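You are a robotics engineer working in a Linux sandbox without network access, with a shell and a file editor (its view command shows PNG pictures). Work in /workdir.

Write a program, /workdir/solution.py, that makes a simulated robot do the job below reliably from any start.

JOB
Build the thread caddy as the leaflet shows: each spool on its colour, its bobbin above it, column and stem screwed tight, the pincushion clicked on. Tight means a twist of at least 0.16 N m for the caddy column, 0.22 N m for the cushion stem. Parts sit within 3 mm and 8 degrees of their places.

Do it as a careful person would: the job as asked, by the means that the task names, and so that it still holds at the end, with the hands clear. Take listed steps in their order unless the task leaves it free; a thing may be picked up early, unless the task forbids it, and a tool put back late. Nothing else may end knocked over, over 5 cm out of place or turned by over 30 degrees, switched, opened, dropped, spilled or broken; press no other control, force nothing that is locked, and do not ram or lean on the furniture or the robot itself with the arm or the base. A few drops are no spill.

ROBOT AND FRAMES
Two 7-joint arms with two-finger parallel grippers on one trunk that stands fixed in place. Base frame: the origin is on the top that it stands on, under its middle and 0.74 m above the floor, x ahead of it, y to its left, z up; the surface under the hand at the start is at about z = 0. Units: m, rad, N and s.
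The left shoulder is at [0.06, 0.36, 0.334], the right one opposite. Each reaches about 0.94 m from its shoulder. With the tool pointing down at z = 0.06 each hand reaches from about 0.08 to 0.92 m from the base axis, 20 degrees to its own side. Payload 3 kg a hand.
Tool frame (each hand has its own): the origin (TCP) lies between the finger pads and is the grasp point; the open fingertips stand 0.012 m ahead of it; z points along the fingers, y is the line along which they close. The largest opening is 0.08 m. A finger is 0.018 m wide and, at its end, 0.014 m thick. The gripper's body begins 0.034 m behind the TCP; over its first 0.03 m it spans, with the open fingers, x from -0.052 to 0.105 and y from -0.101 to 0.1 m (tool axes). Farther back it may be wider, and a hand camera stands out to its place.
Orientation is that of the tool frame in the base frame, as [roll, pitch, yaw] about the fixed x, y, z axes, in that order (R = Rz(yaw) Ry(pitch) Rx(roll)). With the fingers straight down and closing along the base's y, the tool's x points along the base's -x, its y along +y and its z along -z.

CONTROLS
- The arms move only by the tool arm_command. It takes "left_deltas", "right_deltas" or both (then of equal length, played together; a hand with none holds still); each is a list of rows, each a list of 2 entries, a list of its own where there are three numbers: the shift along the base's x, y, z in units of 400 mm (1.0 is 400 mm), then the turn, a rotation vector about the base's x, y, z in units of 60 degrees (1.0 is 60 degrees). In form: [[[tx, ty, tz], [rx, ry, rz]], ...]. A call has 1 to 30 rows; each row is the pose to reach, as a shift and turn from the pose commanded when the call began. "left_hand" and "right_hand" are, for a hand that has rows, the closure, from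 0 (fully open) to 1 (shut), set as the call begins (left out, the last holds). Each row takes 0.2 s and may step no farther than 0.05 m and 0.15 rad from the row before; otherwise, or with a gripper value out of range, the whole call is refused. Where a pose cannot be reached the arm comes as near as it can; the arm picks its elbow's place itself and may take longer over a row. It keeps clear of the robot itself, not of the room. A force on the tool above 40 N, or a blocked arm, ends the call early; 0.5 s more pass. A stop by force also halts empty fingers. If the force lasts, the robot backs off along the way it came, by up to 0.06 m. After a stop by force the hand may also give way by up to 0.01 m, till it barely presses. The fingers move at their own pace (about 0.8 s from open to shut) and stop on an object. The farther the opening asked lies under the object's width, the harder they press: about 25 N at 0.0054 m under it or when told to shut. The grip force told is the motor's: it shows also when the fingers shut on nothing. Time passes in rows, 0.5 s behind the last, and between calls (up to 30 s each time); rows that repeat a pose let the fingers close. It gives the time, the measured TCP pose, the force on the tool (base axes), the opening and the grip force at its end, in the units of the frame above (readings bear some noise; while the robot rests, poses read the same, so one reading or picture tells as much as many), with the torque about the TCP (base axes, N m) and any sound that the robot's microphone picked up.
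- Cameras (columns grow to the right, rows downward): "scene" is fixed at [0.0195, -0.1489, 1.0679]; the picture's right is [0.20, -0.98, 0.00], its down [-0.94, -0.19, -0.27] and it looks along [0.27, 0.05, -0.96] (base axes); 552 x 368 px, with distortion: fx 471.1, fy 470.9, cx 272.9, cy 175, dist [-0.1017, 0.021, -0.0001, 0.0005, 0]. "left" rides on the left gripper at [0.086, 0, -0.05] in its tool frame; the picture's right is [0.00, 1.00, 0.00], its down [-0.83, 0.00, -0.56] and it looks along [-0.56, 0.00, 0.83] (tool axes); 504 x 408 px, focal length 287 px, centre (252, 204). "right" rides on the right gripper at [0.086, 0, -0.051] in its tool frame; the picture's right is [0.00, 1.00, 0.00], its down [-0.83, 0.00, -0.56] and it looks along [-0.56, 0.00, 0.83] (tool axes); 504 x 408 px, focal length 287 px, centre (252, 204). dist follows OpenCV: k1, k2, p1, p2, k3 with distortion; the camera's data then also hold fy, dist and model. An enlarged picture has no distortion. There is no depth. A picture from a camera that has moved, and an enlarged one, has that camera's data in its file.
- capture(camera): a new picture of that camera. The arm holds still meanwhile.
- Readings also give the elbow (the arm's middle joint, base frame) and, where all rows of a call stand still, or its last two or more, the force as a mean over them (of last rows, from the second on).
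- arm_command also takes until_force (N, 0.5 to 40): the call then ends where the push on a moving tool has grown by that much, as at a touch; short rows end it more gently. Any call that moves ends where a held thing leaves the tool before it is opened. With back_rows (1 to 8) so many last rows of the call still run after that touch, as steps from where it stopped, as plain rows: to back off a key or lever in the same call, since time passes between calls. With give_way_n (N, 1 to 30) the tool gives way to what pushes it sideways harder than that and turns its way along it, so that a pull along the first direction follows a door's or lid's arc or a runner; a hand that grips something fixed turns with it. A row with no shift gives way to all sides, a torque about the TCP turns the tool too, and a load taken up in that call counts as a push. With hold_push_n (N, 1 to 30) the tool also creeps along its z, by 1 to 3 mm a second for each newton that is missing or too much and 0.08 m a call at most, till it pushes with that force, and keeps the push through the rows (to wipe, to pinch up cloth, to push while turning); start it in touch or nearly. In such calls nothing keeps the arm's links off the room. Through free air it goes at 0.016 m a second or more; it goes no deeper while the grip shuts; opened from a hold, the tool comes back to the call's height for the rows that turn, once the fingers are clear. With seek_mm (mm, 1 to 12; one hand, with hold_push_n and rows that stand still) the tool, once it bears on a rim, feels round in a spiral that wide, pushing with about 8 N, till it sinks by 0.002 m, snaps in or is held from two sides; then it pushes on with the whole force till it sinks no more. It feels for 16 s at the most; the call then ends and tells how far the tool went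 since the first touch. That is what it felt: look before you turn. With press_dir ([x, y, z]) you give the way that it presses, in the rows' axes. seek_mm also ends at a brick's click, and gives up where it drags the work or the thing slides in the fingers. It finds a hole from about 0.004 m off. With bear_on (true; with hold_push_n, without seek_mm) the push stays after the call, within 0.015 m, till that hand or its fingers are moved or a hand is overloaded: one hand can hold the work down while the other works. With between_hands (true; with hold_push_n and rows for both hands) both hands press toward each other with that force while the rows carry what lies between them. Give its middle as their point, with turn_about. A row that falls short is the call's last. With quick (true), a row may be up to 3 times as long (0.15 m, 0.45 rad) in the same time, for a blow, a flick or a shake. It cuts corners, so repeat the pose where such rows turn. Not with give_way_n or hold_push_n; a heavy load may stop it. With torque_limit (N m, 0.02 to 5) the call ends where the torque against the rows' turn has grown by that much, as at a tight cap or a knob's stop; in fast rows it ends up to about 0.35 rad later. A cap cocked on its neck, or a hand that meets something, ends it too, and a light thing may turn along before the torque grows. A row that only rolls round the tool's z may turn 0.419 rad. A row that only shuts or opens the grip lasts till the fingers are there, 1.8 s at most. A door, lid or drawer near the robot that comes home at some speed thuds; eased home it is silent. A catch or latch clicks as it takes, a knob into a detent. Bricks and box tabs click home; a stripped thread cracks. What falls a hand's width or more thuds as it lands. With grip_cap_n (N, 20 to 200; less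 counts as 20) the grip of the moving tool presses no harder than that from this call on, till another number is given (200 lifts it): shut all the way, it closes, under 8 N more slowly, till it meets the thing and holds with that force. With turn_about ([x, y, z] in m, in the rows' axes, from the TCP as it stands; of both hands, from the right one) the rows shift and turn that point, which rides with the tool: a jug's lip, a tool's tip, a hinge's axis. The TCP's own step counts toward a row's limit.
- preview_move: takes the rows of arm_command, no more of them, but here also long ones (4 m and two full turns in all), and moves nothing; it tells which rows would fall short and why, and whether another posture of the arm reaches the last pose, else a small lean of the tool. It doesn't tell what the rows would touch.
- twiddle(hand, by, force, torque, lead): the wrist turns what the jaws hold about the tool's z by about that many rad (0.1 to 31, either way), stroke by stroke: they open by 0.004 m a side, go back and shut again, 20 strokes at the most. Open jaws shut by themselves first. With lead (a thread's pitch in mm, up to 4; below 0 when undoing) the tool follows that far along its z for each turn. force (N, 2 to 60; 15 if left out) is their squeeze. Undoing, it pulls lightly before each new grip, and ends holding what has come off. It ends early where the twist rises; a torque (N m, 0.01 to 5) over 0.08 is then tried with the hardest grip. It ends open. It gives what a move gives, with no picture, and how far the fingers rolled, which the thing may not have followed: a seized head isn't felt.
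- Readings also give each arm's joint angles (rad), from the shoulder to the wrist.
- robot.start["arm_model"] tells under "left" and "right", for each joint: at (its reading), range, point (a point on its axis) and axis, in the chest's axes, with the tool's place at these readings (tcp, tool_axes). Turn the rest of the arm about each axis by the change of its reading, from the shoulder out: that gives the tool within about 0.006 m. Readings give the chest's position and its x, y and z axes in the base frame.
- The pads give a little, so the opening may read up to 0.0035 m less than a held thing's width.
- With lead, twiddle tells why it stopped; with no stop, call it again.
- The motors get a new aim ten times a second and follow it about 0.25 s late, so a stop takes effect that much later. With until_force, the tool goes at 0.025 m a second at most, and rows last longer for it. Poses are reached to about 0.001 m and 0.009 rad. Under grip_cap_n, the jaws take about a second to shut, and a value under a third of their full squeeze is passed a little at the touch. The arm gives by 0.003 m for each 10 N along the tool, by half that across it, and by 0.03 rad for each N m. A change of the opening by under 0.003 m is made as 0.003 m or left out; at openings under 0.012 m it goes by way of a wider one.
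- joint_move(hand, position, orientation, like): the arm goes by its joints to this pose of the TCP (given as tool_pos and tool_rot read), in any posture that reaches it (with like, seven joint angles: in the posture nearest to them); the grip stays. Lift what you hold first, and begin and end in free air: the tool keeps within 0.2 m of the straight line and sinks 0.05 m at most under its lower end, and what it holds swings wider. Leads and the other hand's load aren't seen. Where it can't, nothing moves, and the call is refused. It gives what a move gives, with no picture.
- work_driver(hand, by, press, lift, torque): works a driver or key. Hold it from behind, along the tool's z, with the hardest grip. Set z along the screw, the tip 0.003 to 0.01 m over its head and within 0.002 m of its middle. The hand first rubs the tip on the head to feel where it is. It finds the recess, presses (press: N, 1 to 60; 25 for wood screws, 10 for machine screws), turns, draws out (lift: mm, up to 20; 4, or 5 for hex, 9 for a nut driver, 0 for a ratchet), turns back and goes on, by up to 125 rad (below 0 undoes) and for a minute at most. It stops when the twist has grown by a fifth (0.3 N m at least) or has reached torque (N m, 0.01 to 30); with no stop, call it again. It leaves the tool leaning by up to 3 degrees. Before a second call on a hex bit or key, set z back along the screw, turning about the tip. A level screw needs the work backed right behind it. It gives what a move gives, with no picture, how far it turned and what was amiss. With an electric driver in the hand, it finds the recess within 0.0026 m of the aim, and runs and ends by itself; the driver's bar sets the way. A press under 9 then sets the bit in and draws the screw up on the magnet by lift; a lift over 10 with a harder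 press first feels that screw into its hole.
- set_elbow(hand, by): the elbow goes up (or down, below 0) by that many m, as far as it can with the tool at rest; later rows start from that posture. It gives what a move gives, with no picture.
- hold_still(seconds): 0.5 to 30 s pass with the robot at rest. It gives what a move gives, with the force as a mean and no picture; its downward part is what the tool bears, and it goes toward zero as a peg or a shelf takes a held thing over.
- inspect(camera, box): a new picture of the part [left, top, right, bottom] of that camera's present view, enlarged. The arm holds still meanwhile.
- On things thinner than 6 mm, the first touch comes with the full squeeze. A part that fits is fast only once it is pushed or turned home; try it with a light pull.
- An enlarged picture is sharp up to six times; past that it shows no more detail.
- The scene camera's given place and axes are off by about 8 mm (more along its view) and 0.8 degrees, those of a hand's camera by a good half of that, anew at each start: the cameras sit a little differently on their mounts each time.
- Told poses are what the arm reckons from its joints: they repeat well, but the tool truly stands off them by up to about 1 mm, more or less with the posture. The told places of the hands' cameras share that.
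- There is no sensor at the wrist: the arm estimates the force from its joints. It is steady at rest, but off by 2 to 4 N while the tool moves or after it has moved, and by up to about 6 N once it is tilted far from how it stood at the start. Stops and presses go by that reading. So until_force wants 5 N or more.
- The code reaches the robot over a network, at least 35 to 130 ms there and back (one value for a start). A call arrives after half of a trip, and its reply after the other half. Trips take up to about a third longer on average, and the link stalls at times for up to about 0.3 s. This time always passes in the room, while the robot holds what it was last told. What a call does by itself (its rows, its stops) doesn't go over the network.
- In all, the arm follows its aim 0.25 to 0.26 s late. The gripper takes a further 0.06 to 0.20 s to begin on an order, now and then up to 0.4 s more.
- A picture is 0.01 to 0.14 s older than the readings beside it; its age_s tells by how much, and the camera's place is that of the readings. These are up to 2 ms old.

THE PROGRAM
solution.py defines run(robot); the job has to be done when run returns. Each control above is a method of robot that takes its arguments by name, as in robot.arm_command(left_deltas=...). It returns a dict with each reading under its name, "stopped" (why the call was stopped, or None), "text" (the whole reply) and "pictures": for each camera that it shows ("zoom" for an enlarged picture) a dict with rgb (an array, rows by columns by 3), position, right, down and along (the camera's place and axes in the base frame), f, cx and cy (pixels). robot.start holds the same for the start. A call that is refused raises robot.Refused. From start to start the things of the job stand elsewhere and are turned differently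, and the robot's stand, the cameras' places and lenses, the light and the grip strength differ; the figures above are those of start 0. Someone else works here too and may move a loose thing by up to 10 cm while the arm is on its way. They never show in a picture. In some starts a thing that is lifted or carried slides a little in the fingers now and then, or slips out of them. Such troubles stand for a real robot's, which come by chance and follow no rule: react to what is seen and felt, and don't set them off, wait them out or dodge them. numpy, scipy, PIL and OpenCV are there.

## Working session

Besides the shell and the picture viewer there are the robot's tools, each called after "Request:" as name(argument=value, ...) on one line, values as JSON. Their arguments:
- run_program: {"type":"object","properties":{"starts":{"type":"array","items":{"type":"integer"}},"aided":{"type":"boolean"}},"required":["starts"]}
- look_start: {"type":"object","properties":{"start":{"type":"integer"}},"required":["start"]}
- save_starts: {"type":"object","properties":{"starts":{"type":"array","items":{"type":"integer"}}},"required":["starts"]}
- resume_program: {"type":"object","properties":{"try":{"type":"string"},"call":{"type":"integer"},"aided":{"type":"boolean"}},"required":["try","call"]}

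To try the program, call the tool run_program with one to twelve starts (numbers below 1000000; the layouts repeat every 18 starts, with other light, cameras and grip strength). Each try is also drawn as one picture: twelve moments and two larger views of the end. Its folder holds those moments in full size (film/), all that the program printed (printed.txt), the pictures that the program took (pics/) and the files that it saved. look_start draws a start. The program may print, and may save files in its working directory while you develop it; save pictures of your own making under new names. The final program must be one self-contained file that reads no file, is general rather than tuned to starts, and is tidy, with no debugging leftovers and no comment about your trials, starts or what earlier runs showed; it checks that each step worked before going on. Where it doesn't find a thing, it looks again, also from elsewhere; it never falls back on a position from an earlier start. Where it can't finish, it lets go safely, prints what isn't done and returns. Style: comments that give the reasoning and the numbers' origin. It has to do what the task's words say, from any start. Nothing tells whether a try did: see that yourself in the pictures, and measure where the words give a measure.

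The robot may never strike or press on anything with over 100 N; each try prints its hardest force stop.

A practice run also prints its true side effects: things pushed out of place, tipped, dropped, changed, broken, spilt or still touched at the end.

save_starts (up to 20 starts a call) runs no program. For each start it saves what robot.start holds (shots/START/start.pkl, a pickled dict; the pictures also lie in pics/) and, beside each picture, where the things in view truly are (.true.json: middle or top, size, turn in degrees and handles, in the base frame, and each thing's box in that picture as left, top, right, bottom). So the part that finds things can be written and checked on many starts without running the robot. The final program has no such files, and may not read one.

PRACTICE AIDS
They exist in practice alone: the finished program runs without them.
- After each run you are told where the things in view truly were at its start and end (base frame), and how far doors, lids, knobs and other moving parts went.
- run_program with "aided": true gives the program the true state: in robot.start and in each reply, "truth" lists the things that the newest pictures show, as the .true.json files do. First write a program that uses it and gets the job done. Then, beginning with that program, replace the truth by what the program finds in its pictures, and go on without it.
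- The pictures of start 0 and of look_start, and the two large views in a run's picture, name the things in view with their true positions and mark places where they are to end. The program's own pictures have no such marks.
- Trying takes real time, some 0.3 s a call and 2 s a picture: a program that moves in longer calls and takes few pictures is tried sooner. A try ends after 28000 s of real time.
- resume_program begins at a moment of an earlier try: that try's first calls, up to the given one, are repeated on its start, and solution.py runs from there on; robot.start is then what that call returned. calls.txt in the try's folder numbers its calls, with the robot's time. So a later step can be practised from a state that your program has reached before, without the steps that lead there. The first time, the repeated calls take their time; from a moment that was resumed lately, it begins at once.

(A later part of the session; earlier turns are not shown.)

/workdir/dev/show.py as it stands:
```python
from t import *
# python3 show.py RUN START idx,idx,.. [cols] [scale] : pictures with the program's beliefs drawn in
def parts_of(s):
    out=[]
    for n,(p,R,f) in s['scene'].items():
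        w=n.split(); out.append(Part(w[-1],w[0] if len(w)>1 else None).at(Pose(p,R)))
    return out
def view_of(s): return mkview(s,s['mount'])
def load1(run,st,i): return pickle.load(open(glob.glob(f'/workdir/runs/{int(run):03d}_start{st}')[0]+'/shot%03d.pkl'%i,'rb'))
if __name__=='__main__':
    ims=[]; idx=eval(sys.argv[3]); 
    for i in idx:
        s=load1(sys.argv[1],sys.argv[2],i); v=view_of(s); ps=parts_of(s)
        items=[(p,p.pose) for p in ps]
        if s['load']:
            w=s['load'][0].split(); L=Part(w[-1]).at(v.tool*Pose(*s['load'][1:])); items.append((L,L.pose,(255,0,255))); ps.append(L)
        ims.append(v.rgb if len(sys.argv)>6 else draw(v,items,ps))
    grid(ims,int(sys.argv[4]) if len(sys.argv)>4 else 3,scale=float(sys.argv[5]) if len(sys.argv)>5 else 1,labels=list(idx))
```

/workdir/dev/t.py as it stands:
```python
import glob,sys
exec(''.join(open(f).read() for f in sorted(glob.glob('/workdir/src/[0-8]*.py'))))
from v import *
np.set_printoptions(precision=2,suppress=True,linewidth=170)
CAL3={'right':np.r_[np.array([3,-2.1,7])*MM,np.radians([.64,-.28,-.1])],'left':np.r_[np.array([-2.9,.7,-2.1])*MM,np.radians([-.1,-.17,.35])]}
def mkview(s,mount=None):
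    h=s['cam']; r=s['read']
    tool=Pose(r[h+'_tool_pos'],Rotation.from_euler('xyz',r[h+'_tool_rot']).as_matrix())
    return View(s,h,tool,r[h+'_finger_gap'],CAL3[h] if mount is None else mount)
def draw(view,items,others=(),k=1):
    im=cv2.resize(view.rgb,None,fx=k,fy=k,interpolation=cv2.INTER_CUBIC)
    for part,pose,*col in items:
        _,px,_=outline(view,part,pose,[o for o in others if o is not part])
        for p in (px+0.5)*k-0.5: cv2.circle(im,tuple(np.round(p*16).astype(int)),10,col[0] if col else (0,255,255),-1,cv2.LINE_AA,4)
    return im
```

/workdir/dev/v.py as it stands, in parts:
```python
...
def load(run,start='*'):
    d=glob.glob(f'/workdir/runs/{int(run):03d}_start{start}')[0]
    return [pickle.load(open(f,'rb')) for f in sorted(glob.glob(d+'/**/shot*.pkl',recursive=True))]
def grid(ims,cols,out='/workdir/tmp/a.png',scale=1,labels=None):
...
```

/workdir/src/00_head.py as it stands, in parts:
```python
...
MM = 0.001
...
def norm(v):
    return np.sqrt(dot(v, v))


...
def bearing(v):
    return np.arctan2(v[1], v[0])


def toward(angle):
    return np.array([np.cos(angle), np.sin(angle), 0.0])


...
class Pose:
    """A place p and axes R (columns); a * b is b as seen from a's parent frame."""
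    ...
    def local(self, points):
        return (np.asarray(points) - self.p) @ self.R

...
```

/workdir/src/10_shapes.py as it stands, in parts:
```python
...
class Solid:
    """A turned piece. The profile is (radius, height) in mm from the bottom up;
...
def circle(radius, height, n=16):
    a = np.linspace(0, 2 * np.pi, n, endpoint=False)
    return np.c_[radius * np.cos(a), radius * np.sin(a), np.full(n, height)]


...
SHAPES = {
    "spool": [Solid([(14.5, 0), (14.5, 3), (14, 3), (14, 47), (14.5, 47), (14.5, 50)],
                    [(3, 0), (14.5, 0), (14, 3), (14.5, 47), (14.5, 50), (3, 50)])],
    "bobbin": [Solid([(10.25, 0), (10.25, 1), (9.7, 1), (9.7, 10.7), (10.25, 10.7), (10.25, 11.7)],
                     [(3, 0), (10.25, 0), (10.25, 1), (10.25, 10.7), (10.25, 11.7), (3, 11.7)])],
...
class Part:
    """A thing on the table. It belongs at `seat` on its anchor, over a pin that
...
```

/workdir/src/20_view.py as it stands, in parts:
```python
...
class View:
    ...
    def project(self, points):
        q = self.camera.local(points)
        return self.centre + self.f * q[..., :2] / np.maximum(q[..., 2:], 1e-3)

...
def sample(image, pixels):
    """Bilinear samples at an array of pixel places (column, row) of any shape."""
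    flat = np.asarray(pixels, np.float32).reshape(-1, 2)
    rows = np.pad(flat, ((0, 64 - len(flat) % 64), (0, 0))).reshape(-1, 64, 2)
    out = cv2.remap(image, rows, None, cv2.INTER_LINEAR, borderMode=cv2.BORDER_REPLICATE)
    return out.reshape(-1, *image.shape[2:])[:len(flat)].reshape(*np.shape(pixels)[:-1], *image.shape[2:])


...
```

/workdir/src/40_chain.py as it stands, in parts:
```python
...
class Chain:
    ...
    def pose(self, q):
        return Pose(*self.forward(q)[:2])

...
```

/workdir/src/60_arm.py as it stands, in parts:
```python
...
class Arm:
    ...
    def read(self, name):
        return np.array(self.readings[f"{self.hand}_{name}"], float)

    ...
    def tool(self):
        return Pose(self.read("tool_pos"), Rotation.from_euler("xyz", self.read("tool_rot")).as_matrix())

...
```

View /workdir/tmp/a.png

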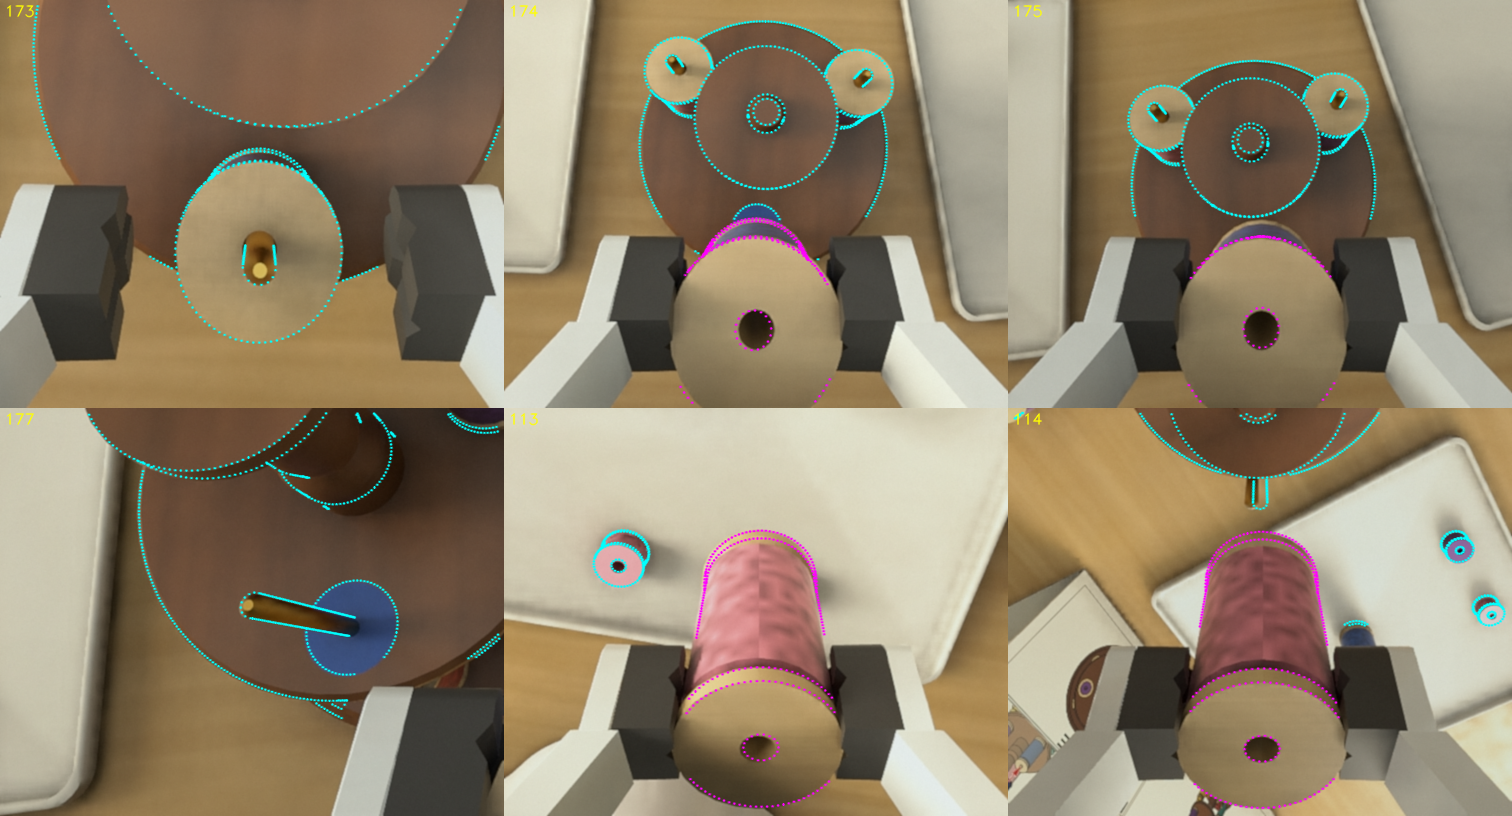

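```bash
cd /workdir && grep -v "TEXT\|shot\|^     " runs/015_start22/log.txt | grep -n "====\|SETBACK\|SEAT\|HOLD\|RECOVER\|PLAN\|DEST\|hand': 1.0\|FEEL" | sed -n 1,150p | cut -c1-130 | sed 's/  */ /g'
```

```text
1:==== column
39: PLAN column ('column', 'l 0.22 hd -0 p 0.00 d0', 'l 0.20 hd -109 p 0.00 d0', '[416.3 179.5 0.0 | ax 0.0 0.0 | yaw 0.0]') 2.
48: FEEL left 0.0
49: c61 t106 l arm_c {'left_hand': 1.0} -> [368.3 596.7 95.4] gap 28.8 F[0. 0.5 0.7] g38 
51: HOLD 0.71 [0.13 -0.49 91.82 | sw -1.0 side 0.1]
52: DEST [416.3 179.5 0.0 | ax 0.0 0.0 | yaw 0.0] l 0.20 hd 71 p 0.02 d0
55: HOLD 0.76 [-0.02 0.09 92.14 | sw -1.0 side 0.1]
58: FEEL left 0.1
61: PLAN column ('column', 'r 0.20 hd 50 p 0.00 d0', 'r 0.20 hd 146 p 0.00 d0', 'None') 0.3s
73: FEEL left 0.2
74: c84 t142 r arm_c {'right_hand': 1.0} -> [416.9 180.1 90.6] gap 28.8 F[0.1 0.4 1. ] g38 
76: HOLD 0.73 [1.29 0.13 91.00 | sw -0.6 side 0.2]
77: DEST None r 0.20 hd 26 p 0.01 d0
79: HOLD 0.73 [1.28 -0.38 90.90 | sw -0.7 side 0.3]
82: HOLD 0.70 [1.26 -0.29 91.11 | sw -0.6 side 0.3]
87: FEEL left 1.7
93: SEAT 0.74 [ 0.21 0.63 -0.43] [252.2 252.2 21.9 | ax 0.0 0.0 | yaw 6.3]
95:==== teal spool
96: PLAN teal spool ('teal spool', 'r 0.62 hd 160 p 0.00 d0', 'r 0.90 hd 146 p 0.00 d0', 'None') 0.3s
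104: FEEL left 0.6
105: c112 t278 r arm_c {'right_hand': 1.0} -> [341.2 82.5 49.4] gap 28.1 F[-0.5 0. 1. ] g37 
107: HOLD 0.76 [0.34 0.05 45.28 | sw -0.0 side -0.0]
108: DEST None r 0.89 hd 146 p 0.00 d0
112: HOLD 0.77 [0.16 0.23 45.57 | sw -0.0 side 0.1]
115: HOLD 0.76 [0.21 -0.04 45.54 | sw -0.0 side 0.2]
120: FEEL left 0.2
122: FEEL left 0.6
125: SEAT 0.77 [-0.02 -0.29 0.1 ] [230.2 300.3 21.7 | ax 0.0 0.0 | yaw 6.2]
127:==== green spool
128: PLAN green spool ('green spool', 'r 0.98 hd 120 p 0.25 d0', 'r 1.06 hd -175 p 0.25 d0', 'None') 3.2s
137: FEEL left 0.3
138: c141 t307 r arm_c {'right_hand': 1.0} -> [295.4 435.6 49.2] gap 28.1 F[ 0.2 -0.4 1. ] g38 
140: HOLD 0.78 [11.28 0.17 43.49 | sw -14.2 side -0.0]
141: DEST None r 1.07 hd -175 p 0.25 d0
143: HOLD 0.74 [11.35 -0.21 43.85 | sw -14.2 side 0.1]
146: HOLD 0.76 [11.77 -0.32 43.23 | sw -14.2 side 0.2]
151: FEEL left 0.3
153: FEEL left 0.5
156: SEAT 0.85 [-0.41 -0.23 0.16] [291.4 287.5 22.0 | ax 0.0 0.0 | yaw 6.3]
158:==== yellow spool
159: PLAN yellow spool ('yellow spool', 'l 0.83 hd -140 p 0.50 d0', 'l 1.21 hd 149 p 0.50 d0', 'None') 1.7s
171: FEEL left 0.5
172: c171 t341 l arm_c {'left_hand': 1.0} -> [291. 592. 49.5] gap 28.1 F[0.7 0.6 2.8] g38 
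174: HOLD 0.69 [17.10 0.22 40.98 | sw -25.0 side 0.0]
175: DEST None l 1.33 hd 149 p 0.44 d0
178: HOLD 0.69 [16.17 0.75 41.47 | sw -24.9 side -0.1]
181: HOLD 0.69 [21.62 0.15 39.72 | sw -28.3 side -0.1]
182: SETBACK in advance : the yellow spool has slid in the fingers
183: RECOVER
207: HOLD 0.50 [12.99 0.39 44.06 | sw -15.7 side -0.2]
208: DEST None l 3.40 hd 109 p 0.27 d0
215: HOLD 0.67 [13.68 -0.11 39.70 | sw -21.9 side -0.2]
216: DEST None l 3.54 hd -171 p 0.38 d9
217: SETBACK in advance : no free way for the left arm
218: RECOVER
245: HOLD 0.54 [11.03 0.27 45.54 | sw -9.6 side -0.1]
246: DEST None l 4.87 hd 109 p 0.17 d0
260: SETBACK in advance : the left arm did not get through
261: RECOVER
289: HOLD 0.55 [14.91 0.19 44.56 | sw -15.0 side -0.1]
290: DEST None l 5.50 hd 150 p 0.26 d0
300: HOLD 0.63 [14.03 -0.19 45.25 | sw -16.6 side -0.1]
303: HOLD 0.77 [14.36 -0.20 46.52 | sw -19.0 side -0.0]
304: SETBACK in advance : the yellow spool has slid in the fingers
305: RECOVER
334: HOLD 0.57 [5.25 -0.21 48.53 | sw -6.5 side -0.1]
335: DEST None l 7.27 hd -170 p 0.11 d0
345: HOLD 0.72 [10.20 -0.19 49.82 | sw -14.3 side 0.1]
346: DEST None l 5.34 hd 110 p 0.25 d0
347: SETBACK in advance : no free way for the left arm
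348: RECOVER
376: HOLD 0.74 [10.69 0.04 50.24 | sw -14.3 side 0.1]
377: DEST None l 5.86 hd -169 p 0.25 d0
387: HOLD 0.62 [4.29 -0.01 51.19 | sw -8.7 side -0.1]
388: DEST None l 6.50 hd -169 p 0.15 d0
391: HOLD 0.72 [3.48 -0.48 52.82 | sw -10.4 side 0.0]
392: DEST None l 5.99 hd -169 p 0.18 d0
395: HOLD 0.74 [4.12 0.00 52.95 | sw -10.3 side 0.0]
398: HOLD 0.74 [3.98 -0.12 52.62 | sw -10.4 side 0.0]
407: FEEL left 5.1
411: HOLD 0.75 [3.15 -0.20 52.64 | sw -9.4 side 0.1]
417: FEEL left 5.0
421: HOLD 0.74 [2.95 -0.37 52.92 | sw -8.9 side 0.2]
430: FEEL left 4.7
434: HOLD 0.75 [2.63 -0.34 52.39 | sw -8.6 side 0.2]
441: FEEL left 5.1
445: HOLD 0.74 [2.35 -0.47 52.52 | sw -8.6 side 0.4]
452: FEEL left 5.0
456: HOLD 0.73 [2.05 -0.55 52.59 | sw -8.4 side 0.5]
462: FEEL left 4.9
464: SETBACK in advance : the yellow spool does not find its pin
465: RECOVER
493: HOLD 0.61 [-4.01 -0.07 54.85 | sw 4.3 side 0.3]
494: DEST None l 4.43 hd -52 p -0.07 d0
498: HOLD 0.67 [-0.78 0.06 55.02 | sw -0.7 side 0.1]
499: DEST [414.8 181.6 0.0 | ax 0.0 0.0 | yaw 0.0] l 0.31 hd -88 p 0.01 d0
502: HOLD 0.78 [-1.22 -0.62 54.75 | sw -0.7 side 0.1]
505: FEEL left 0.1
508: PLAN yellow spool ('yellow spool', 'r 0.34 hd 40 p 0.00 d0', 'r 1.25 hd -55 p 0.00 d0', 'None') 0.3s
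521: FEEL left 0.4
522: c538 t913 r arm_c {'right_hand': 1.0} -> [415.5 182.6 45.2] gap 28.1 F[-0.5 -0.6 -0.1] g38 
524: HOLD 0.70 [0.68 0.35 45.60 | sw 0.1 side 0.0]
525: DEST None r 1.28 hd -55 p -0.00 d0
530: HOLD 0.72 [0.58 -0.20 45.13 | sw 0.1 side 0.2]
533: HOLD 0.74 [0.62 -0.14 45.43 | sw 0.1 side 0.1]
538: FEEL left 0.4
540: FEEL left 0.5
543: SEAT 0.67 [ 0.16 -0.08 0.38] [297.8 229.6 21.4 | ax 0.0 0.0 | yaw 5.4]
545:==== orange spool
546: PLAN orange spool ('orange spool', 'r 0.99 hd 50 p 0.50 d0', 'r 1.18 hd 68 p 0.50 d0', 'None') 3.0s
558: FEEL left -1.0
559: c571 t946 r arm_c {'right_hand': 1.0} -> [370.3 440.9 47.8] gap 28.1 F[0.7 0.4 1.8] g38 
561: HOLD 0.73 [20.62 0.05 38.98 | sw -28.9 side -0.0]
562: DEST None r 1.20 hd 67 p 0.50 d0
567: HOLD 0.79 [20.66 0.29 38.46 | sw -27.2 side -0.1]
570: HOLD 0.81 [20.73 0.07 38.76 | sw -27.1 side -0.1]
575: FEEL left 0.3
579: FEEL left 0.5
582: SEAT 0.80 [-0.21 -0.18 -0.07] [240.5 205.2 21.9 | ax 0.0 0.0 | yaw 5.4]
584:==== red spool
585: PLAN red spool ('red spool', 'r 0.20 hd -20 p 0.00 d0', 'r 1.76 hd 162 p 0.00 d9', 'None') 0.6s
595: FEEL left -0.6
596: c604 t978 r arm_c {'right_hand': 1.0} -> [281.9 74. 48.2] gap 28.8 F[0. 0.2 1.2] g38 
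598: HOLD 0.78 [-0.32 0.50 44.13 | sw 0.2 side -0.0]
599: DEST None r 1.76 hd 153 p -0.00 d9
604: HOLD 0.74 [-0.49 -0.03 44.05 | sw 0.2 side -0.2]
607: HOLD 0.74 [-0.44 0.23 44.17 | sw 0.3 side -0.1]
612: FEEL left 0.1
614: FEEL left 0.6
617: SEAT 0.74 [-0.27 -0.39 0.29] [199.2 252.1 21.6 | ax 0.0 0.0 | yaw 5.5]
619:==== teal bobbin
620: PLAN teal bobbin ('teal bobbin', 'l 1.68 hd 90 p -0.50 d0', 'l 1.54 hd 38 p -0.50 d0', '[414.8 182.4 0.0 | ax 0.0 0.0 | 
632: FEEL left -0.3
633: c637 t1019 l arm_c {'left_hand': 1.0} -> [191.1 593. 21.2] gap 19.4 F[ 0.8 -0.5 0.8] g38 
635: HOLD 0.88 [-8.88 0.13 16.03 | sw 29.4 side -0.1]
636: DEST [414.8 182.4 0.0 | ax 0.0 0.0 | yaw 0.0] l 1.71 hd 38 p -0.51 d0
641: HOLD 0.89 [-8.71 0.16 15.89 | sw 29.4 side -0.1]
644: FEEL left 0.2
647: PLAN teal bobbin ('teal bobbin', 'r 0.57 hd 40 p 0.00 d0', 'r 0.98 hd 145 p 0.00 d0', 'None') 0.6s
663: FEEL left 0.2
664: c666 t1055 r arm_c {'right_hand': 1.0} -> [413.9 181.9 15.5] gap 19.4 F[ 0. -0.4 1.1] g38 
666: HOLD 0.90 [-0.28 0.39 15.38 | sw 0.1 side -0.1]
667: DEST None r 0.90 hd 135 p -0.00 d0
671: HOLD 0.88 [-0.15 0.31 15.57 | sw 0.0 side -0.1]
674: HOLD 0.86 [-0.33 0.28 15.35 | sw 0.2 side -0.1]
679: FEEL left -0.8
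681: FEEL left 0.5
684: SEAT 0.85 [0.17 0.44 0.83] [230.9 305.7 71.4 | ax 0.0 0.0 | yaw 5.7]
686:==== green bobbin
687: PLAN green bobbin ('green bobbin', 'r 0.60 hd -140 p 0.00 d0', 'r 0.61 hd 67 p 0.00 d0', 'None') 1.0s
```

```bash
cd /workdir/dev && cat > a2.py <<'E'
from show import *
import os
st=sys.argv[2]; run=sys.argv[1]
fs=sorted(glob.glob(f'/workdir/runs/{int(run):03d}_start{st}/shot*.pkl'))
last=None
for i,f in enumerate(fs):
    s=pickle.load(open(f,'rb'))
    if not s['load'] or not s['truth']: continue
    w=s['load'][0].split(); L=Part(w[-1])
    v=view_of(s); pose=v.tool*Pose(*s['load'][1:]); c=pose(L.middle)
    ts=[t for t in s['truth'] if w[-1] in t['name']]
    if not ts: continue
    t=min(ts,key=lambda t:norm(np.array(t['centre'])-c))
    if norm(np.array(t['centre'])-c)>.03: continue
    print(i,s['load'][0],s['cam'][0],'true c',v.tool.local(t['centre'])*1000,'believed',v.tool.local(c)*1000,'tilt true',t['tilt'],'bel %.1f'%np.degrees(pose.lean),'tool lean %.1f'%(180-np.degrees(v.tool.lean)))
E
OMP_NUM_THREADS=1 python3 a2.py 15 22 | awk '{print}' | cut -c1-150 | head -90
```

```text
29 teal spool r true c [ 0.02  0.23 20.6 ] believed [-0.   -0.04 20.53] tilt true 0 bel 0.0 tool lean 0.1
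30 teal spool r true c [ 0.42  0.12 20.9 ] believed [ 0.33  0.04 20.28] tilt true 0 bel 0.1 tool lean 0.1
31 teal spool r true c [ 0.08  0.31 20.3 ] believed [ 0.16  0.29 20.57] tilt true 0 bel 0.2 tool lean 0.0
32 teal spool r true c [ 0.08  0.31 20.3 ] believed [ 0.19  0.05 20.54] tilt true 0 bel 0.2 tool lean 0.0
36 green spool r true c [ 5.85  0.12 19.04] believed [ 4.83 -0.25 19.67] tilt true 0 bel 0.0 tool lean 14.3
37 green spool r true c [ 4.58 -0.25 19.47] believed [ 5.14  0.17 19.26] tilt true 0 bel 0.1 tool lean 14.3
38 green spool r true c [ 5.57 -0.44 18.81] believed [ 5.22 -0.15 19.61] tilt true 0 bel 0.2 tool lean 14.3
39 green spool r true c [ 5.57 -0.44 18.81] believed [ 5.63 -0.24 18.99] tilt true 0 bel 0.2 tool lean 14.3
43 yellow spool l true c [ 9.19 -0.17 17.77] believed [ 9.55 -0.2  18.26] tilt true 0 bel 0.1 tool lean 28.6
44 yellow spool l true c [ 9.11 -0.02 18.26] believed [ 6.55  0.23 18.32] tilt true 4 bel 0.1 tool lean 24.9
45 yellow spool l true c [ 8.8   0.28 18.29] believed [ 5.63  0.71 18.8 ] tilt true 4 bel 0.1 tool lean 24.9
46 yellow spool l true c [ 8.9  -0.03 18.99] believed [ 9.77  0.09 17.71] tilt true 56 bel 54.2 tool lean 25.9
47 yellow spool l true c [ 8.73  0.53 18.52] believed [ 9.77  0.09 17.71] tilt true 56 bel 54.0 tool lean 25.7
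48 yellow spool l true c [ 8.41  0.39 18.85] believed [ 9.77  0.09 17.71] tilt true 39 bel 36.8 tool lean 8.5
49 yellow spool l true c [ 8.17  0.53 18.69] believed [ 9.77  0.09 17.71] tilt true 38 bel 36.7 tool lean 8.4
54 yellow spool l true c [ 7.98 -0.46 19.75] believed [ 9.77  0.09 17.71] tilt true 26 bel 25.6 tool lean 2.7
55 yellow spool l true c [ 8.13 -0.   18.91] believed [ 6.21  0.29 19.99] tilt true 13 bel 0.2 tool lean 15.6
56 yellow spool l true c [ 8.24  0.42 20.42] believed [ 4.34 -0.2  16.52] tilt true 53 bel 47.7 tool lean 25.8
57 yellow spool l true c [ 8.07  0.09 20.7 ] believed [ 4.34 -0.2  16.52] tilt true 53 bel 47.8 tool lean 25.9
58 yellow spool l true c [ 8.26  0.41 20.69] believed [ 4.34 -0.2  16.52] tilt true 36 bel 30.7 tool lean 8.7
59 yellow spool l true c [ 7.37  0.54 22.9 ] believed [ 4.34 -0.2  16.52] tilt true 32 bel 30.3 tool lean 8.3
64 yellow spool l true c [ 7.49 -0.21 22.46] believed [ 4.34 -0.2  16.52] tilt true 21 bel 19.1 tool lean 2.8
65 yellow spool l true c [ 6.06 -0.44 23.11] believed [ 6.88  0.22 20.89] tilt true 45 bel 35.6 tool lean 26.1
66 yellow spool l true c [ 5.35  0.19 23.16] believed [ 6.88  0.22 20.89] tilt true 45 bel 35.1 tool lean 25.5
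67 yellow spool l true c [ 5.7   0.1  23.31] believed [ 6.88  0.22 20.89] tilt true 28 bel 18.1 tool lean 8.5
68 yellow spool l true c [ 5.47 -0.14 23.15] believed [ 6.88  0.22 20.89] tilt true 27 bel 18.0 tool lean 8.4
73 yellow spool l true c [ 5.17 -0.7  22.59] believed [ 6.88  0.22 20.89] tilt true 17 bel 6.9 tool lean 2.6
74 yellow spool l true c [ 5.1  -0.62 22.66] believed [ 8.45  0.14 20.41] tilt true 4 bel 0.2 tool lean 14.9
75 yellow spool l true c [ 6.02  0.   23.35] believed [ 6.89 -0.21 21.29] tilt true 3 bel 0.2 tool lean 16.5
76 yellow spool l true c [ 4.16  0.13 24.54] believed [ 6.22 -0.21 22.88] tilt true 41 bel 44.7 tool lean 25.7
77 yellow spool l true c [ 4.11 -0.12 23.59] believed [ 6.22 -0.21 22.88] tilt true 41 bel 44.6 tool lean 25.6
78 yellow spool l true c [ 3.55  0.09 23.42] believed [ 6.22 -0.21 22.88] tilt true 24 bel 27.8 tool lean 8.8
79 yellow spool l true c [ 3.46  0.28 23.57] believed [ 6.22 -0.21 22.88] tilt true 24 bel 27.5 tool lean 8.5
84 yellow spool l true c [ 4.37 -0.82 25.53] believed [ 6.22 -0.21 22.88] tilt true 12 bel 16.5 tool lean 2.5
85 yellow spool l true c [ 3.65  0.38 25.65] believed [ 2.4  -0.24 23.7 ] tilt true 8 bel 0.2 tool lean 6.7
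86 yellow spool l true c [ 3.65 -0.12 26.07] believed [ 4.03 -0.17 25.59] tilt true 40 bel 40.0 tool lean 25.7
87 yellow spool l true c [ 3.6  -0.31 26.16] believed [ 4.03 -0.17 25.59] tilt true 40 bel 40.0 tool lean 25.7
88 yellow spool l true c [ 3.76  0.19 25.98] believed [ 4.03 -0.17 25.59] tilt true 23 bel 23.1 tool lean 8.8
89 yellow spool l true c [ 3.68  0.24 25.84] believed [ 4.03 -0.17 25.59] tilt true 23 bel 22.9 tool lean 8.6
94 yellow spool l true c [ 4.47 -0.59 25.72] believed [ 4.03 -0.17 25.59] tilt true 12 bel 11.6 tool lean 2.7
95 yellow spool l true c [ 2.86 -0.54 25.57] believed [ 4.5   0.06 26.01] tilt true 2 bel 0.3 tool lean 14.1
96 yellow spool l true c [ 2.54 -0.31 26.01] believed [ 0.53 -0.04 26.48] tilt true 3 bel 0.2 tool lean 8.6
97 yellow spool l true c [ 2.74  0.15 26.75] believed [-1.02 -0.47 28.23] tilt true 1 bel 0.1 tool lean 10.5
98 yellow spool l true c [ 3.47 -0.37 26.21] believed [-0.37  0.02 28.36] tilt true 1 bel 0.2 tool lean 10.5
99 yellow spool l true c [ 3.47 -0.37 26.21] believed [-0.52 -0.11 28.03] tilt true 1 bel 0.1 tool lean 10.5
100 yellow spool l true c [ 2.4  -0.49 25.9 ] believed [-0.52 -0.11 28.03] tilt true 0 bel 0.1 tool lean 10.5
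101 yellow spool l true c [ 2.4  -0.49 25.9 ] believed [-0.95 -0.17 27.98] tilt true 0 bel 1.0 tool lean 10.5
102 yellow spool l true c [ 2.3  -0.11 25.77] believed [-0.95 -0.17 27.98] tilt true 1 bel 0.3 tool lean 9.4
103 yellow spool l true c [ 2.3  -0.11 25.77] believed [-0.93 -0.28 28.23] tilt true 1 bel 0.5 tool lean 9.4
104 yellow spool l true c [ 1.81 -0.1  25.43] believed [-0.93 -0.28 28.23] tilt true 1 bel 0.1 tool lean 8.9
105 yellow spool l true c [ 1.81 -0.1  25.43] believed [-1.12 -0.24 27.67] tilt true 1 bel 0.2 tool lean 8.9
106 yellow spool l true c [ 2.28  0.02 26.16] believed [-1.12 -0.24 27.67] tilt true 1 bel 0.2 tool lean 8.8
107 yellow spool l true c [ 2.28  0.02 26.16] believed [-1.41 -0.29 27.8 ] tilt true 1 bel 0.2 tool lean 8.8
108 yellow spool l true c [ 2.04  0.18 26.2 ] believed [-1.41 -0.29 27.8 ] tilt true 1 bel 0.2 tool lean 8.8
109 yellow spool l true c [ 2.04  0.18 26.2 ] believed [-1.6  -0.34 27.86] tilt true 1 bel 0.5 tool lean 8.8
110 yellow spool l true c [-1.24 -0.3  28.15] believed [-1.6  -0.34 27.86] tilt true 27 bel 34.1 tool lean 25.7
111 yellow spool l true c [-1.47 -0.13 27.75] believed [-1.6  -0.34 27.86] tilt true 27 bel 34.3 tool lean 25.9
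112 yellow spool l true c [-1.97  0.   29.74] believed [-1.6  -0.34 27.86] tilt true 9 bel 17.0 tool lean 8.6
113 yellow spool l true c [-1.6   0.41 29.6 ] believed [-1.6  -0.34 27.86] tilt true 9 bel 17.1 tool lean 8.7
118 yellow spool l true c [-1.48 -0.34 29.11] believed [-1.6  -0.34 27.86] tilt true 2 bel 5.6 tool lean 2.8
119 yellow spool l true c [-1.11  0.11 29.2 ] believed [-2.14  0.07 29.92] tilt true 5 bel 0.3 tool lean 4.2
120 yellow spool l true c [-1.26 -0.68 29.62] believed [-1.11  0.12 30.02] tilt true 0 bel 0.1 tool lean 0.8
123 yellow spool r true c [ 0.94 -0.12 20.7 ] believed [ 0.39 -0.36 20.32] tilt true 0 bel 0.1 tool lean 0.1
124 yellow spool r true c [ 0.48 -0.82 19.6 ] believed [ 0.71  0.36 20.6 ] tilt true 0 bel 0.2 tool lean 0.3
125 yellow spool r true c [ 0.78  0.17 19.9 ] believed [ 0.62 -0.13 20.13] tilt true 0 bel 0.3 tool lean 0.3
126 yellow spool r true c [ 0.78  0.17 19.9 ] believed [ 0.66 -0.08 20.43] tilt true 0 bel 0.3 tool lean 0.3
130 orange spool r true c [ 8.93  0.45 17.  ] believed [ 8.61 -0.25 17.01] tilt true 0 bel 0.1 tool lean 28.5
131 orange spool r true c [ 9.19  0.07 16.97] believed [ 8.55  0.05 17.09] tilt true 0 bel 0.1 tool lean 29.0
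132 orange spool r true c [ 9.47  0.09 17.39] believed [ 9.25  0.24 16.22] tilt true 1 bel 0.1 tool lean 27.3
133 orange spool r true c [ 9.47  0.09 17.39] believed [ 9.35  0.04 16.5 ] tilt true 1 bel 0.2 tool lean 27.3
137 red spool r true c [-0.54 -0.02 18.6 ] believed [-0.37  0.16 19.63] tilt true 0 bel 0.0 tool lean 0.3
138 red spool r true c [-0.25 -0.57 19.3 ] believed [-0.23  0.5  19.13] tilt true 0 bel 0.0 tool lean 0.2
139 red spool r true c [-0.48  0.74 19.2 ] believed [-0.39 -0.09 19.05] tilt true 0 bel 0.2 tool lean 0.3
140 red spool r true c [-0.48  0.74 19.2 ] believed [-0.3   0.19 19.17] tilt true 0 bel 0.2 tool lean 0.3
144 teal bobbin l true c [-5.   -0.17  9.92] believed [-5.37  0.6  10.41] tilt true 0 bel 0.0 tool lean 28.8
145 teal bobbin l true c [-4.85  0.11  9.78] believed [-6.    0.12 10.93] tilt true 1 bel 0.1 tool lean 29.4
148 teal bobbin r true c [-0.16  0.67  9.6 ] believed [ 0.25 -0.51  9.59] tilt true 0 bel 0.1 tool lean 0.1
149 teal bobbin r true c [-0.03  0.25  9.3 ] believed [-0.27  0.38  9.53] tilt true 0 bel 0.3 tool lean 0.3
150 teal bobbin r true c [-0.34  0.24  9.5 ] believed [-0.15  0.3   9.72] tilt true 0 bel 0.2 tool lean 0.2
151 teal bobbin r true c [-0.34  0.24  9.5 ] believed [-0.3   0.28  9.5 ] tilt true 0 bel 0.4 tool lean 0.2
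155 green bobbin r true c [-0.14  0.03  9.2 ] believed [0.08 0.1  8.52] tilt true 0 bel 0.3 tool lean 0.1
156 green bobbin r true c [-0.09  0.26  9.1 ] believed [ 0.18 -0.19  8.87] tilt true 0 bel 0.1 tool lean 0.1
157 green bobbin r true c [0.1  0.49 8.7 ] believed [0.14 0.2  8.85] tilt true 0 bel 0.0 tool lean 0.0
158 green bobbin r true c [0.1  0.49 8.7 ] believed [ 0.03 -0.05  8.63] tilt true 0 bel 0.0 tool lean 0.0
162 yellow bobbin l true c [-0.59 -0.05 10.3 ] believed [ 0.16 -0.13  9.79] tilt true 0 bel 0.1 tool lean 0.3
163 yellow bobbin l true c [0.1 0.6 9.7] believed [-0.05 -0.24 10.02] tilt true 0 bel 0.0 tool lean 0.4
166 yellow bobbin r true c [-0.52  0.13  8.7 ] believed [-0.02  0.26  8.69] tilt true 0 bel 0.1 tool lean 0.2
167 yellow bobbin r true c [ 0.12 -0.23  9.3 ] believed [-0.11  0.42  8.98] tilt true 0 bel 0.3 tool lean 0.4
168 yellow bobbin r true c [-0.39  0.17  9.  ] believed [ 0.04 -0.16  8.81] tilt true 0 bel 0.2 tool lean 0.3
169 yellow bobbin r true c [-0.39  0.17  9.  ] believed [-0.07 -0.01  8.88] tilt true 0 bel 0.2 tool lean 0.3
```

```bash
cd /workdir/dev && export OMP_NUM_THREADS=1 && timeout 200 python3 show.py 15 22 43,44,54,98,130,133 3 1
```

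```text
(no output)
```

View /workdir/tmp/a.png

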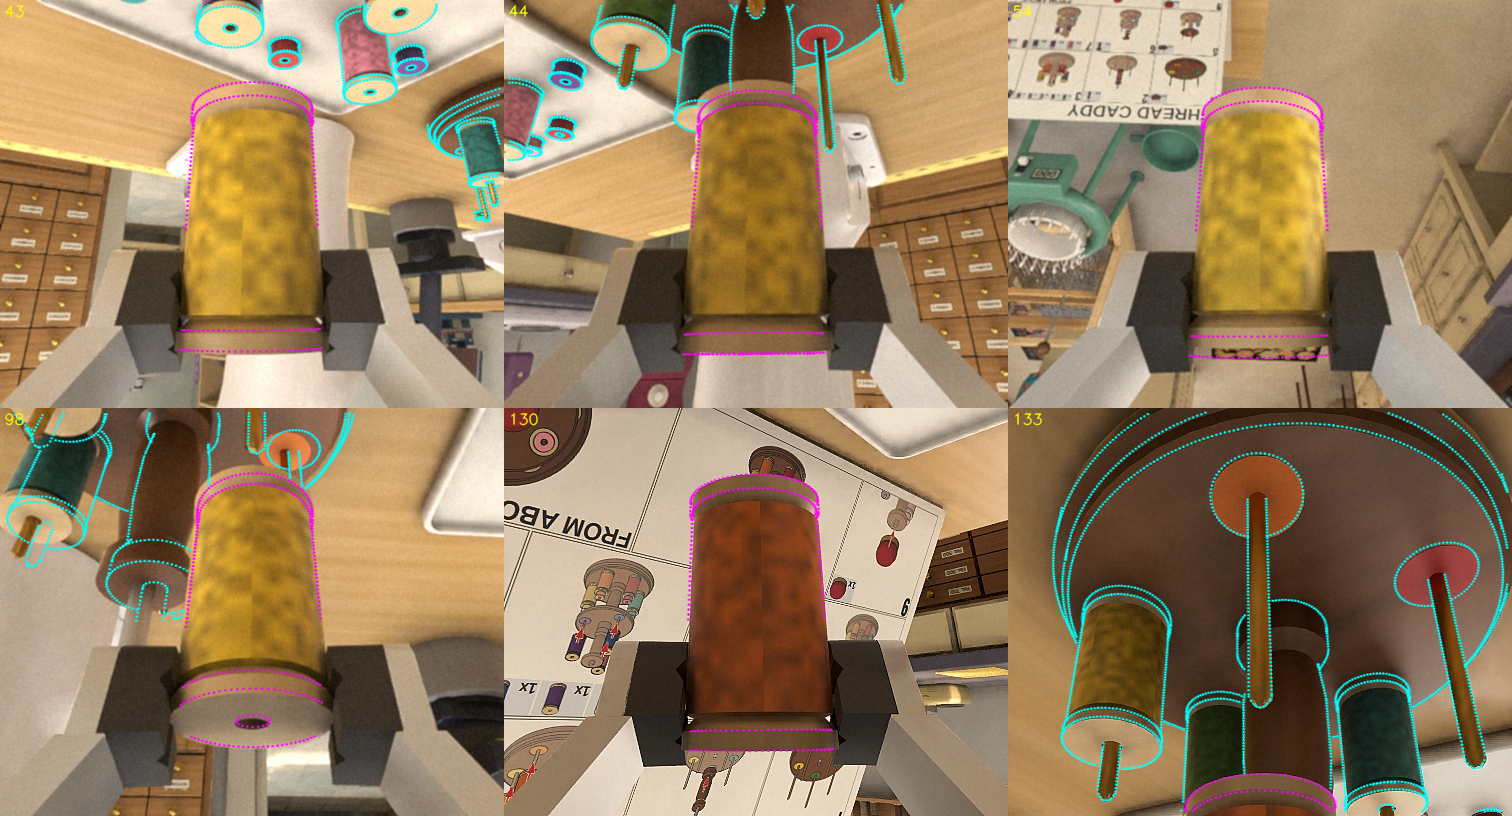

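```bash
cd /workdir/dev && cat > a3.py <<'E'
from show import *
ims=[]
for run,st,i in ((15,22,130),(15,22,43),(15,22,29)):
    s=load1(run,st,i); v=view_of(s); pose=v.tool*Pose(*s['load'][1:])
    e=pose.local(v.eye); a=bearing(e); print(e*1000)
    u=toward(a+np.pi/2)
    R,H=np.meshgrid(np.arange(-18,18,.06),np.arange(56,-6,-.06))
    pts=R[...,None]*MM*u+H[...,None]*MM*Z
    im=np.ascontiguousarray(sample(v.rgb,v.project(pose(pts))))
    for r in (-14.5,-13.5,13.5,14.5):
        for h in range(0,51,5): cv2.circle(im,(int((r+18)/.06),int((56-h)/.06)),2,(0,255,255),-1)
    ims.append(im)
cv2.imwrite('/workdir/tmp/a.png',np.hstack(ims)[...,::-1])
E
OMP_NUM_THREADS=1 python3 a3.py
```

```text
[-46.78 -93.49  47.81]
[69.67 60.84 45.68]
[ 85.41 -28.32  98.44]
```

View /workdir/tmp/a.png

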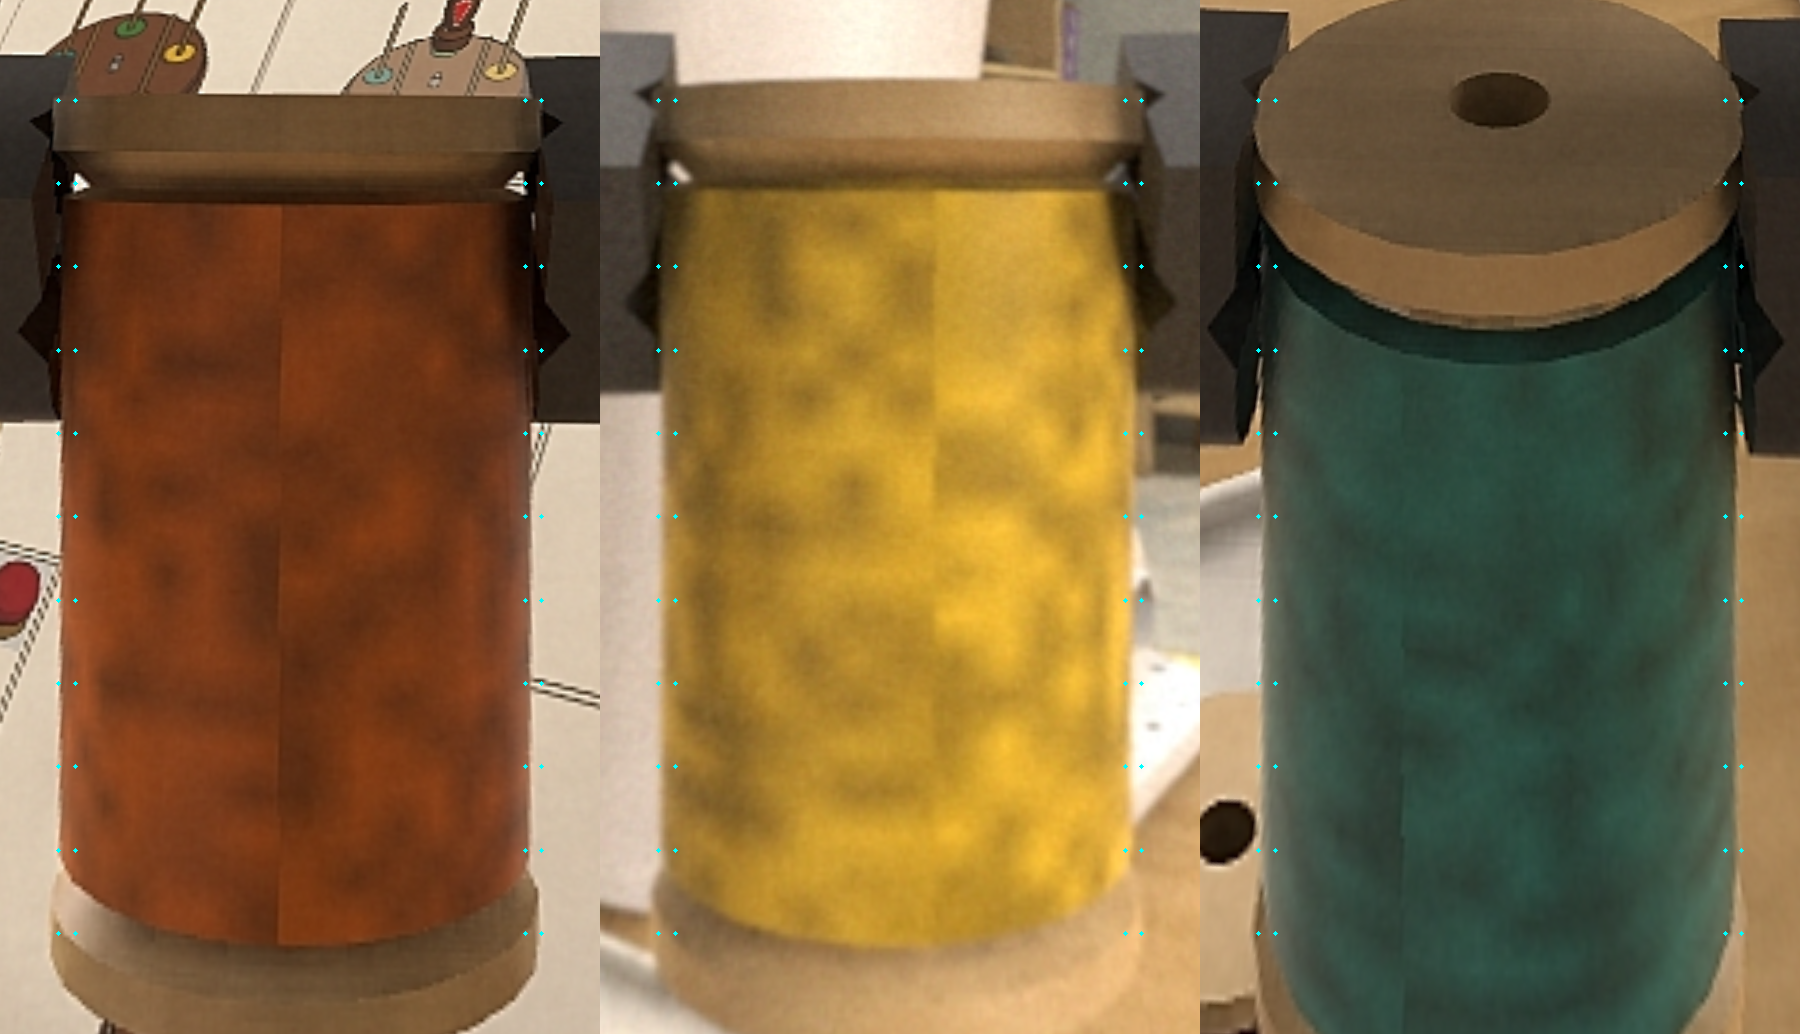

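```bash
cd /workdir && python3 - <<'E'
import re
p='src/10_shapes.py'; s=open(p).read()
old=s[s.index('    "spool": [Solid'):s.index('    "bobbin": [Solid')]
new='''    "spool": [Solid([(14.5, 0), (14.5, 3), (12.5, 5), (14, 6), (14, 44), (12.5, 45), (14.5, 47), (14.5, 50)],
                    [(3, 0), (14.5, 0), (14.5, 3), (14, 6), (14, 44), (14.5, 47), (14.5, 50), (3, 50)])],
'''
open(p,'w').write(s.replace(old,new))
E
grep -n "HOLD\|shot\|====" runs/015_start26/log.txt | grep -B1 "HOLD\|====" | grep -v "^--" | sed 's/^[0-9]*[:-]//' | tr '\n' ' ' | sed 's/====/\n/g' | cut -c1-130
cd dev; cat > a3.py <<'E'
from show import *
ims=[]
for run,st,i in eval(sys.argv[1]):
    s=load1(run,st,i); v=view_of(s); pose=v.tool*Pose(*s['load'][1:]); L=Part(s['load'][0].split()[-1])
    c=pose(L.middle); d=norm(c-v.eye); f=v.f*1.0
    im=draw(v,[(L,pose,(255,0,255))],[],k=3); px=(v.project(c)*3).astype(int); r=int(max(L.radius,L.length/2)*1.35/d*v.f*3)
    im=np.pad(im,((r,r),(r,r),(0,0)))[px[1]:px[1]+2*r,px[0]:px[0]+2*r]
    ims.append(cv2.resize(im,(600,600),interpolation=cv2.INTER_AREA))
grid(ims,3)
E
```

```text
  column   shot 18 f 369   HOLD 0.76 [-0.62 0.62 91.73 | sw -0.5 side -0.4]   shot 19 f 380   HOLD 0.67 [0.07 0.18 91.07 | sw -0.4
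  teal spool   shot 25 f 486   HOLD 0.76 [-0.59 -0.36 44.50 | sw 0.2 side 0.3]   shot 26 f 484   HOLD 0.72 [-0.88 -0.16 44.70 | sw
  green spool   shot 32 f 482   HOLD 0.73 [0.43 -0.27 43.79 | sw 0.1 side -0.2]   shot 33 f 476   HOLD 0.79 [-0.30 0.77 43.96 | sw
  yellow spool   shot 39 f 470   HOLD 0.78 [11.34 0.12 42.20 | sw -13.8 side -0.1]   shot 40 f 464   HOLD 0.77 [12.61 -0.08 42.53 
  orange spool   shot 46 f 484   HOLD 0.78 [0.84 0.36 45.11 | sw -0.3 side -0.1]   shot 47 f 482   HOLD 0.69 [1.38 -0.18 44.77 | s
  red spool   shot 53 f 476   HOLD 0.71 [11.07 -0.32 43.64 | sw -14.3 side 0.2]   shot 54 f 473   HOLD 0.79 [11.30 0.25 43.62 | sw
  teal bobbin   shot 60 f 486   HOLD 0.79 [0.08 -0.23 44.39 | sw -0.1 side 0.2]   shot 61 f 482   HOLD 0.79 [-0.02 -0.10 44.26 | s
  green bobbin   shot 71 f 518   HOLD 0.83 [-3.63 -0.39 16.24 | sw 14.2 side 0.1]   shot 72 f 518   HOLD 0.87 [-3.94 -0.04 16.06 |
  yellow bobbin   shot 78 f 518   HOLD 0.86 [-0.36 0.10 20.42 | sw 0.3 side -0.1]   shot 79 f 518   HOLD 0.86 [-0.29 -0.02 20.34 |
  orange bobbin   shot 85 f 515   HOLD 0.88 [0.24 -0.27 14.50 | sw 0.3 side 0.1]   shot 86 f 515   HOLD 0.88 [0.55 -0.39 15.24 | s
  red bobbin   shot 92 f 542   HOLD 0.89 [0.63 0.01 14.00 | sw -0.1 side -0.1]   shot 93 f 535   HOLD 0.85 [0.07 0.27 15.06 | sw 0
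  tier   shot 99 f 471   HOLD 0.75 [-40.51 -18.79 70.97 | sw -0.1 side 0.1]   shot 100 f 470   HOLD 0.76 [-40.59 -18.52 70.77 | sw
  stem   shot 106 f 476   HOLD 0.73 [0.22 0.01 77.53 | sw -0.1 side -0.0]   shot 107 f 474   HOLD 0.68 [0.41 0.33 77.17 | sw -0.1 
  pink spool   shot 113 f 505   HOLD 0.76 [-10.75 -0.56 43.79 | sw 14.1 side 0.2]   shot 114 f 500   HOLD 0.78 [-11.25 -0.65 43.82
  purple spool   shot 137 f 484   HOLD 0.77 [-11.47 0.20 44.34 | sw 14.6 side -0.2]   shot 138 f 482   HOLD 0.80 [-11.72 0.19 44.0
  blue spool   shot 159 f 506   HOLD 0.82 [-11.30 0.39 43.10 | sw 14.3 side -0.1]   shot 160 f 499   HOLD 0.77 [-10.63 -0.27 43.93
  pink bobbin   shot 209 f 536   HOLD 0.88 [3.87 -0.23 16.59 | sw -14.2 side 0.3]   shot 210 f 540   HOLD 0.87 [4.71 0.02 15.72 | 
```

```bash
cd /workdir/dev && OMP_NUM_THREADS=1 python3 a3.py "[(15,26,19),(15,26,107),(15,26,209),(15,26,86),(15,22,130),(15,26,32)]"
```

```text
(no output)
```

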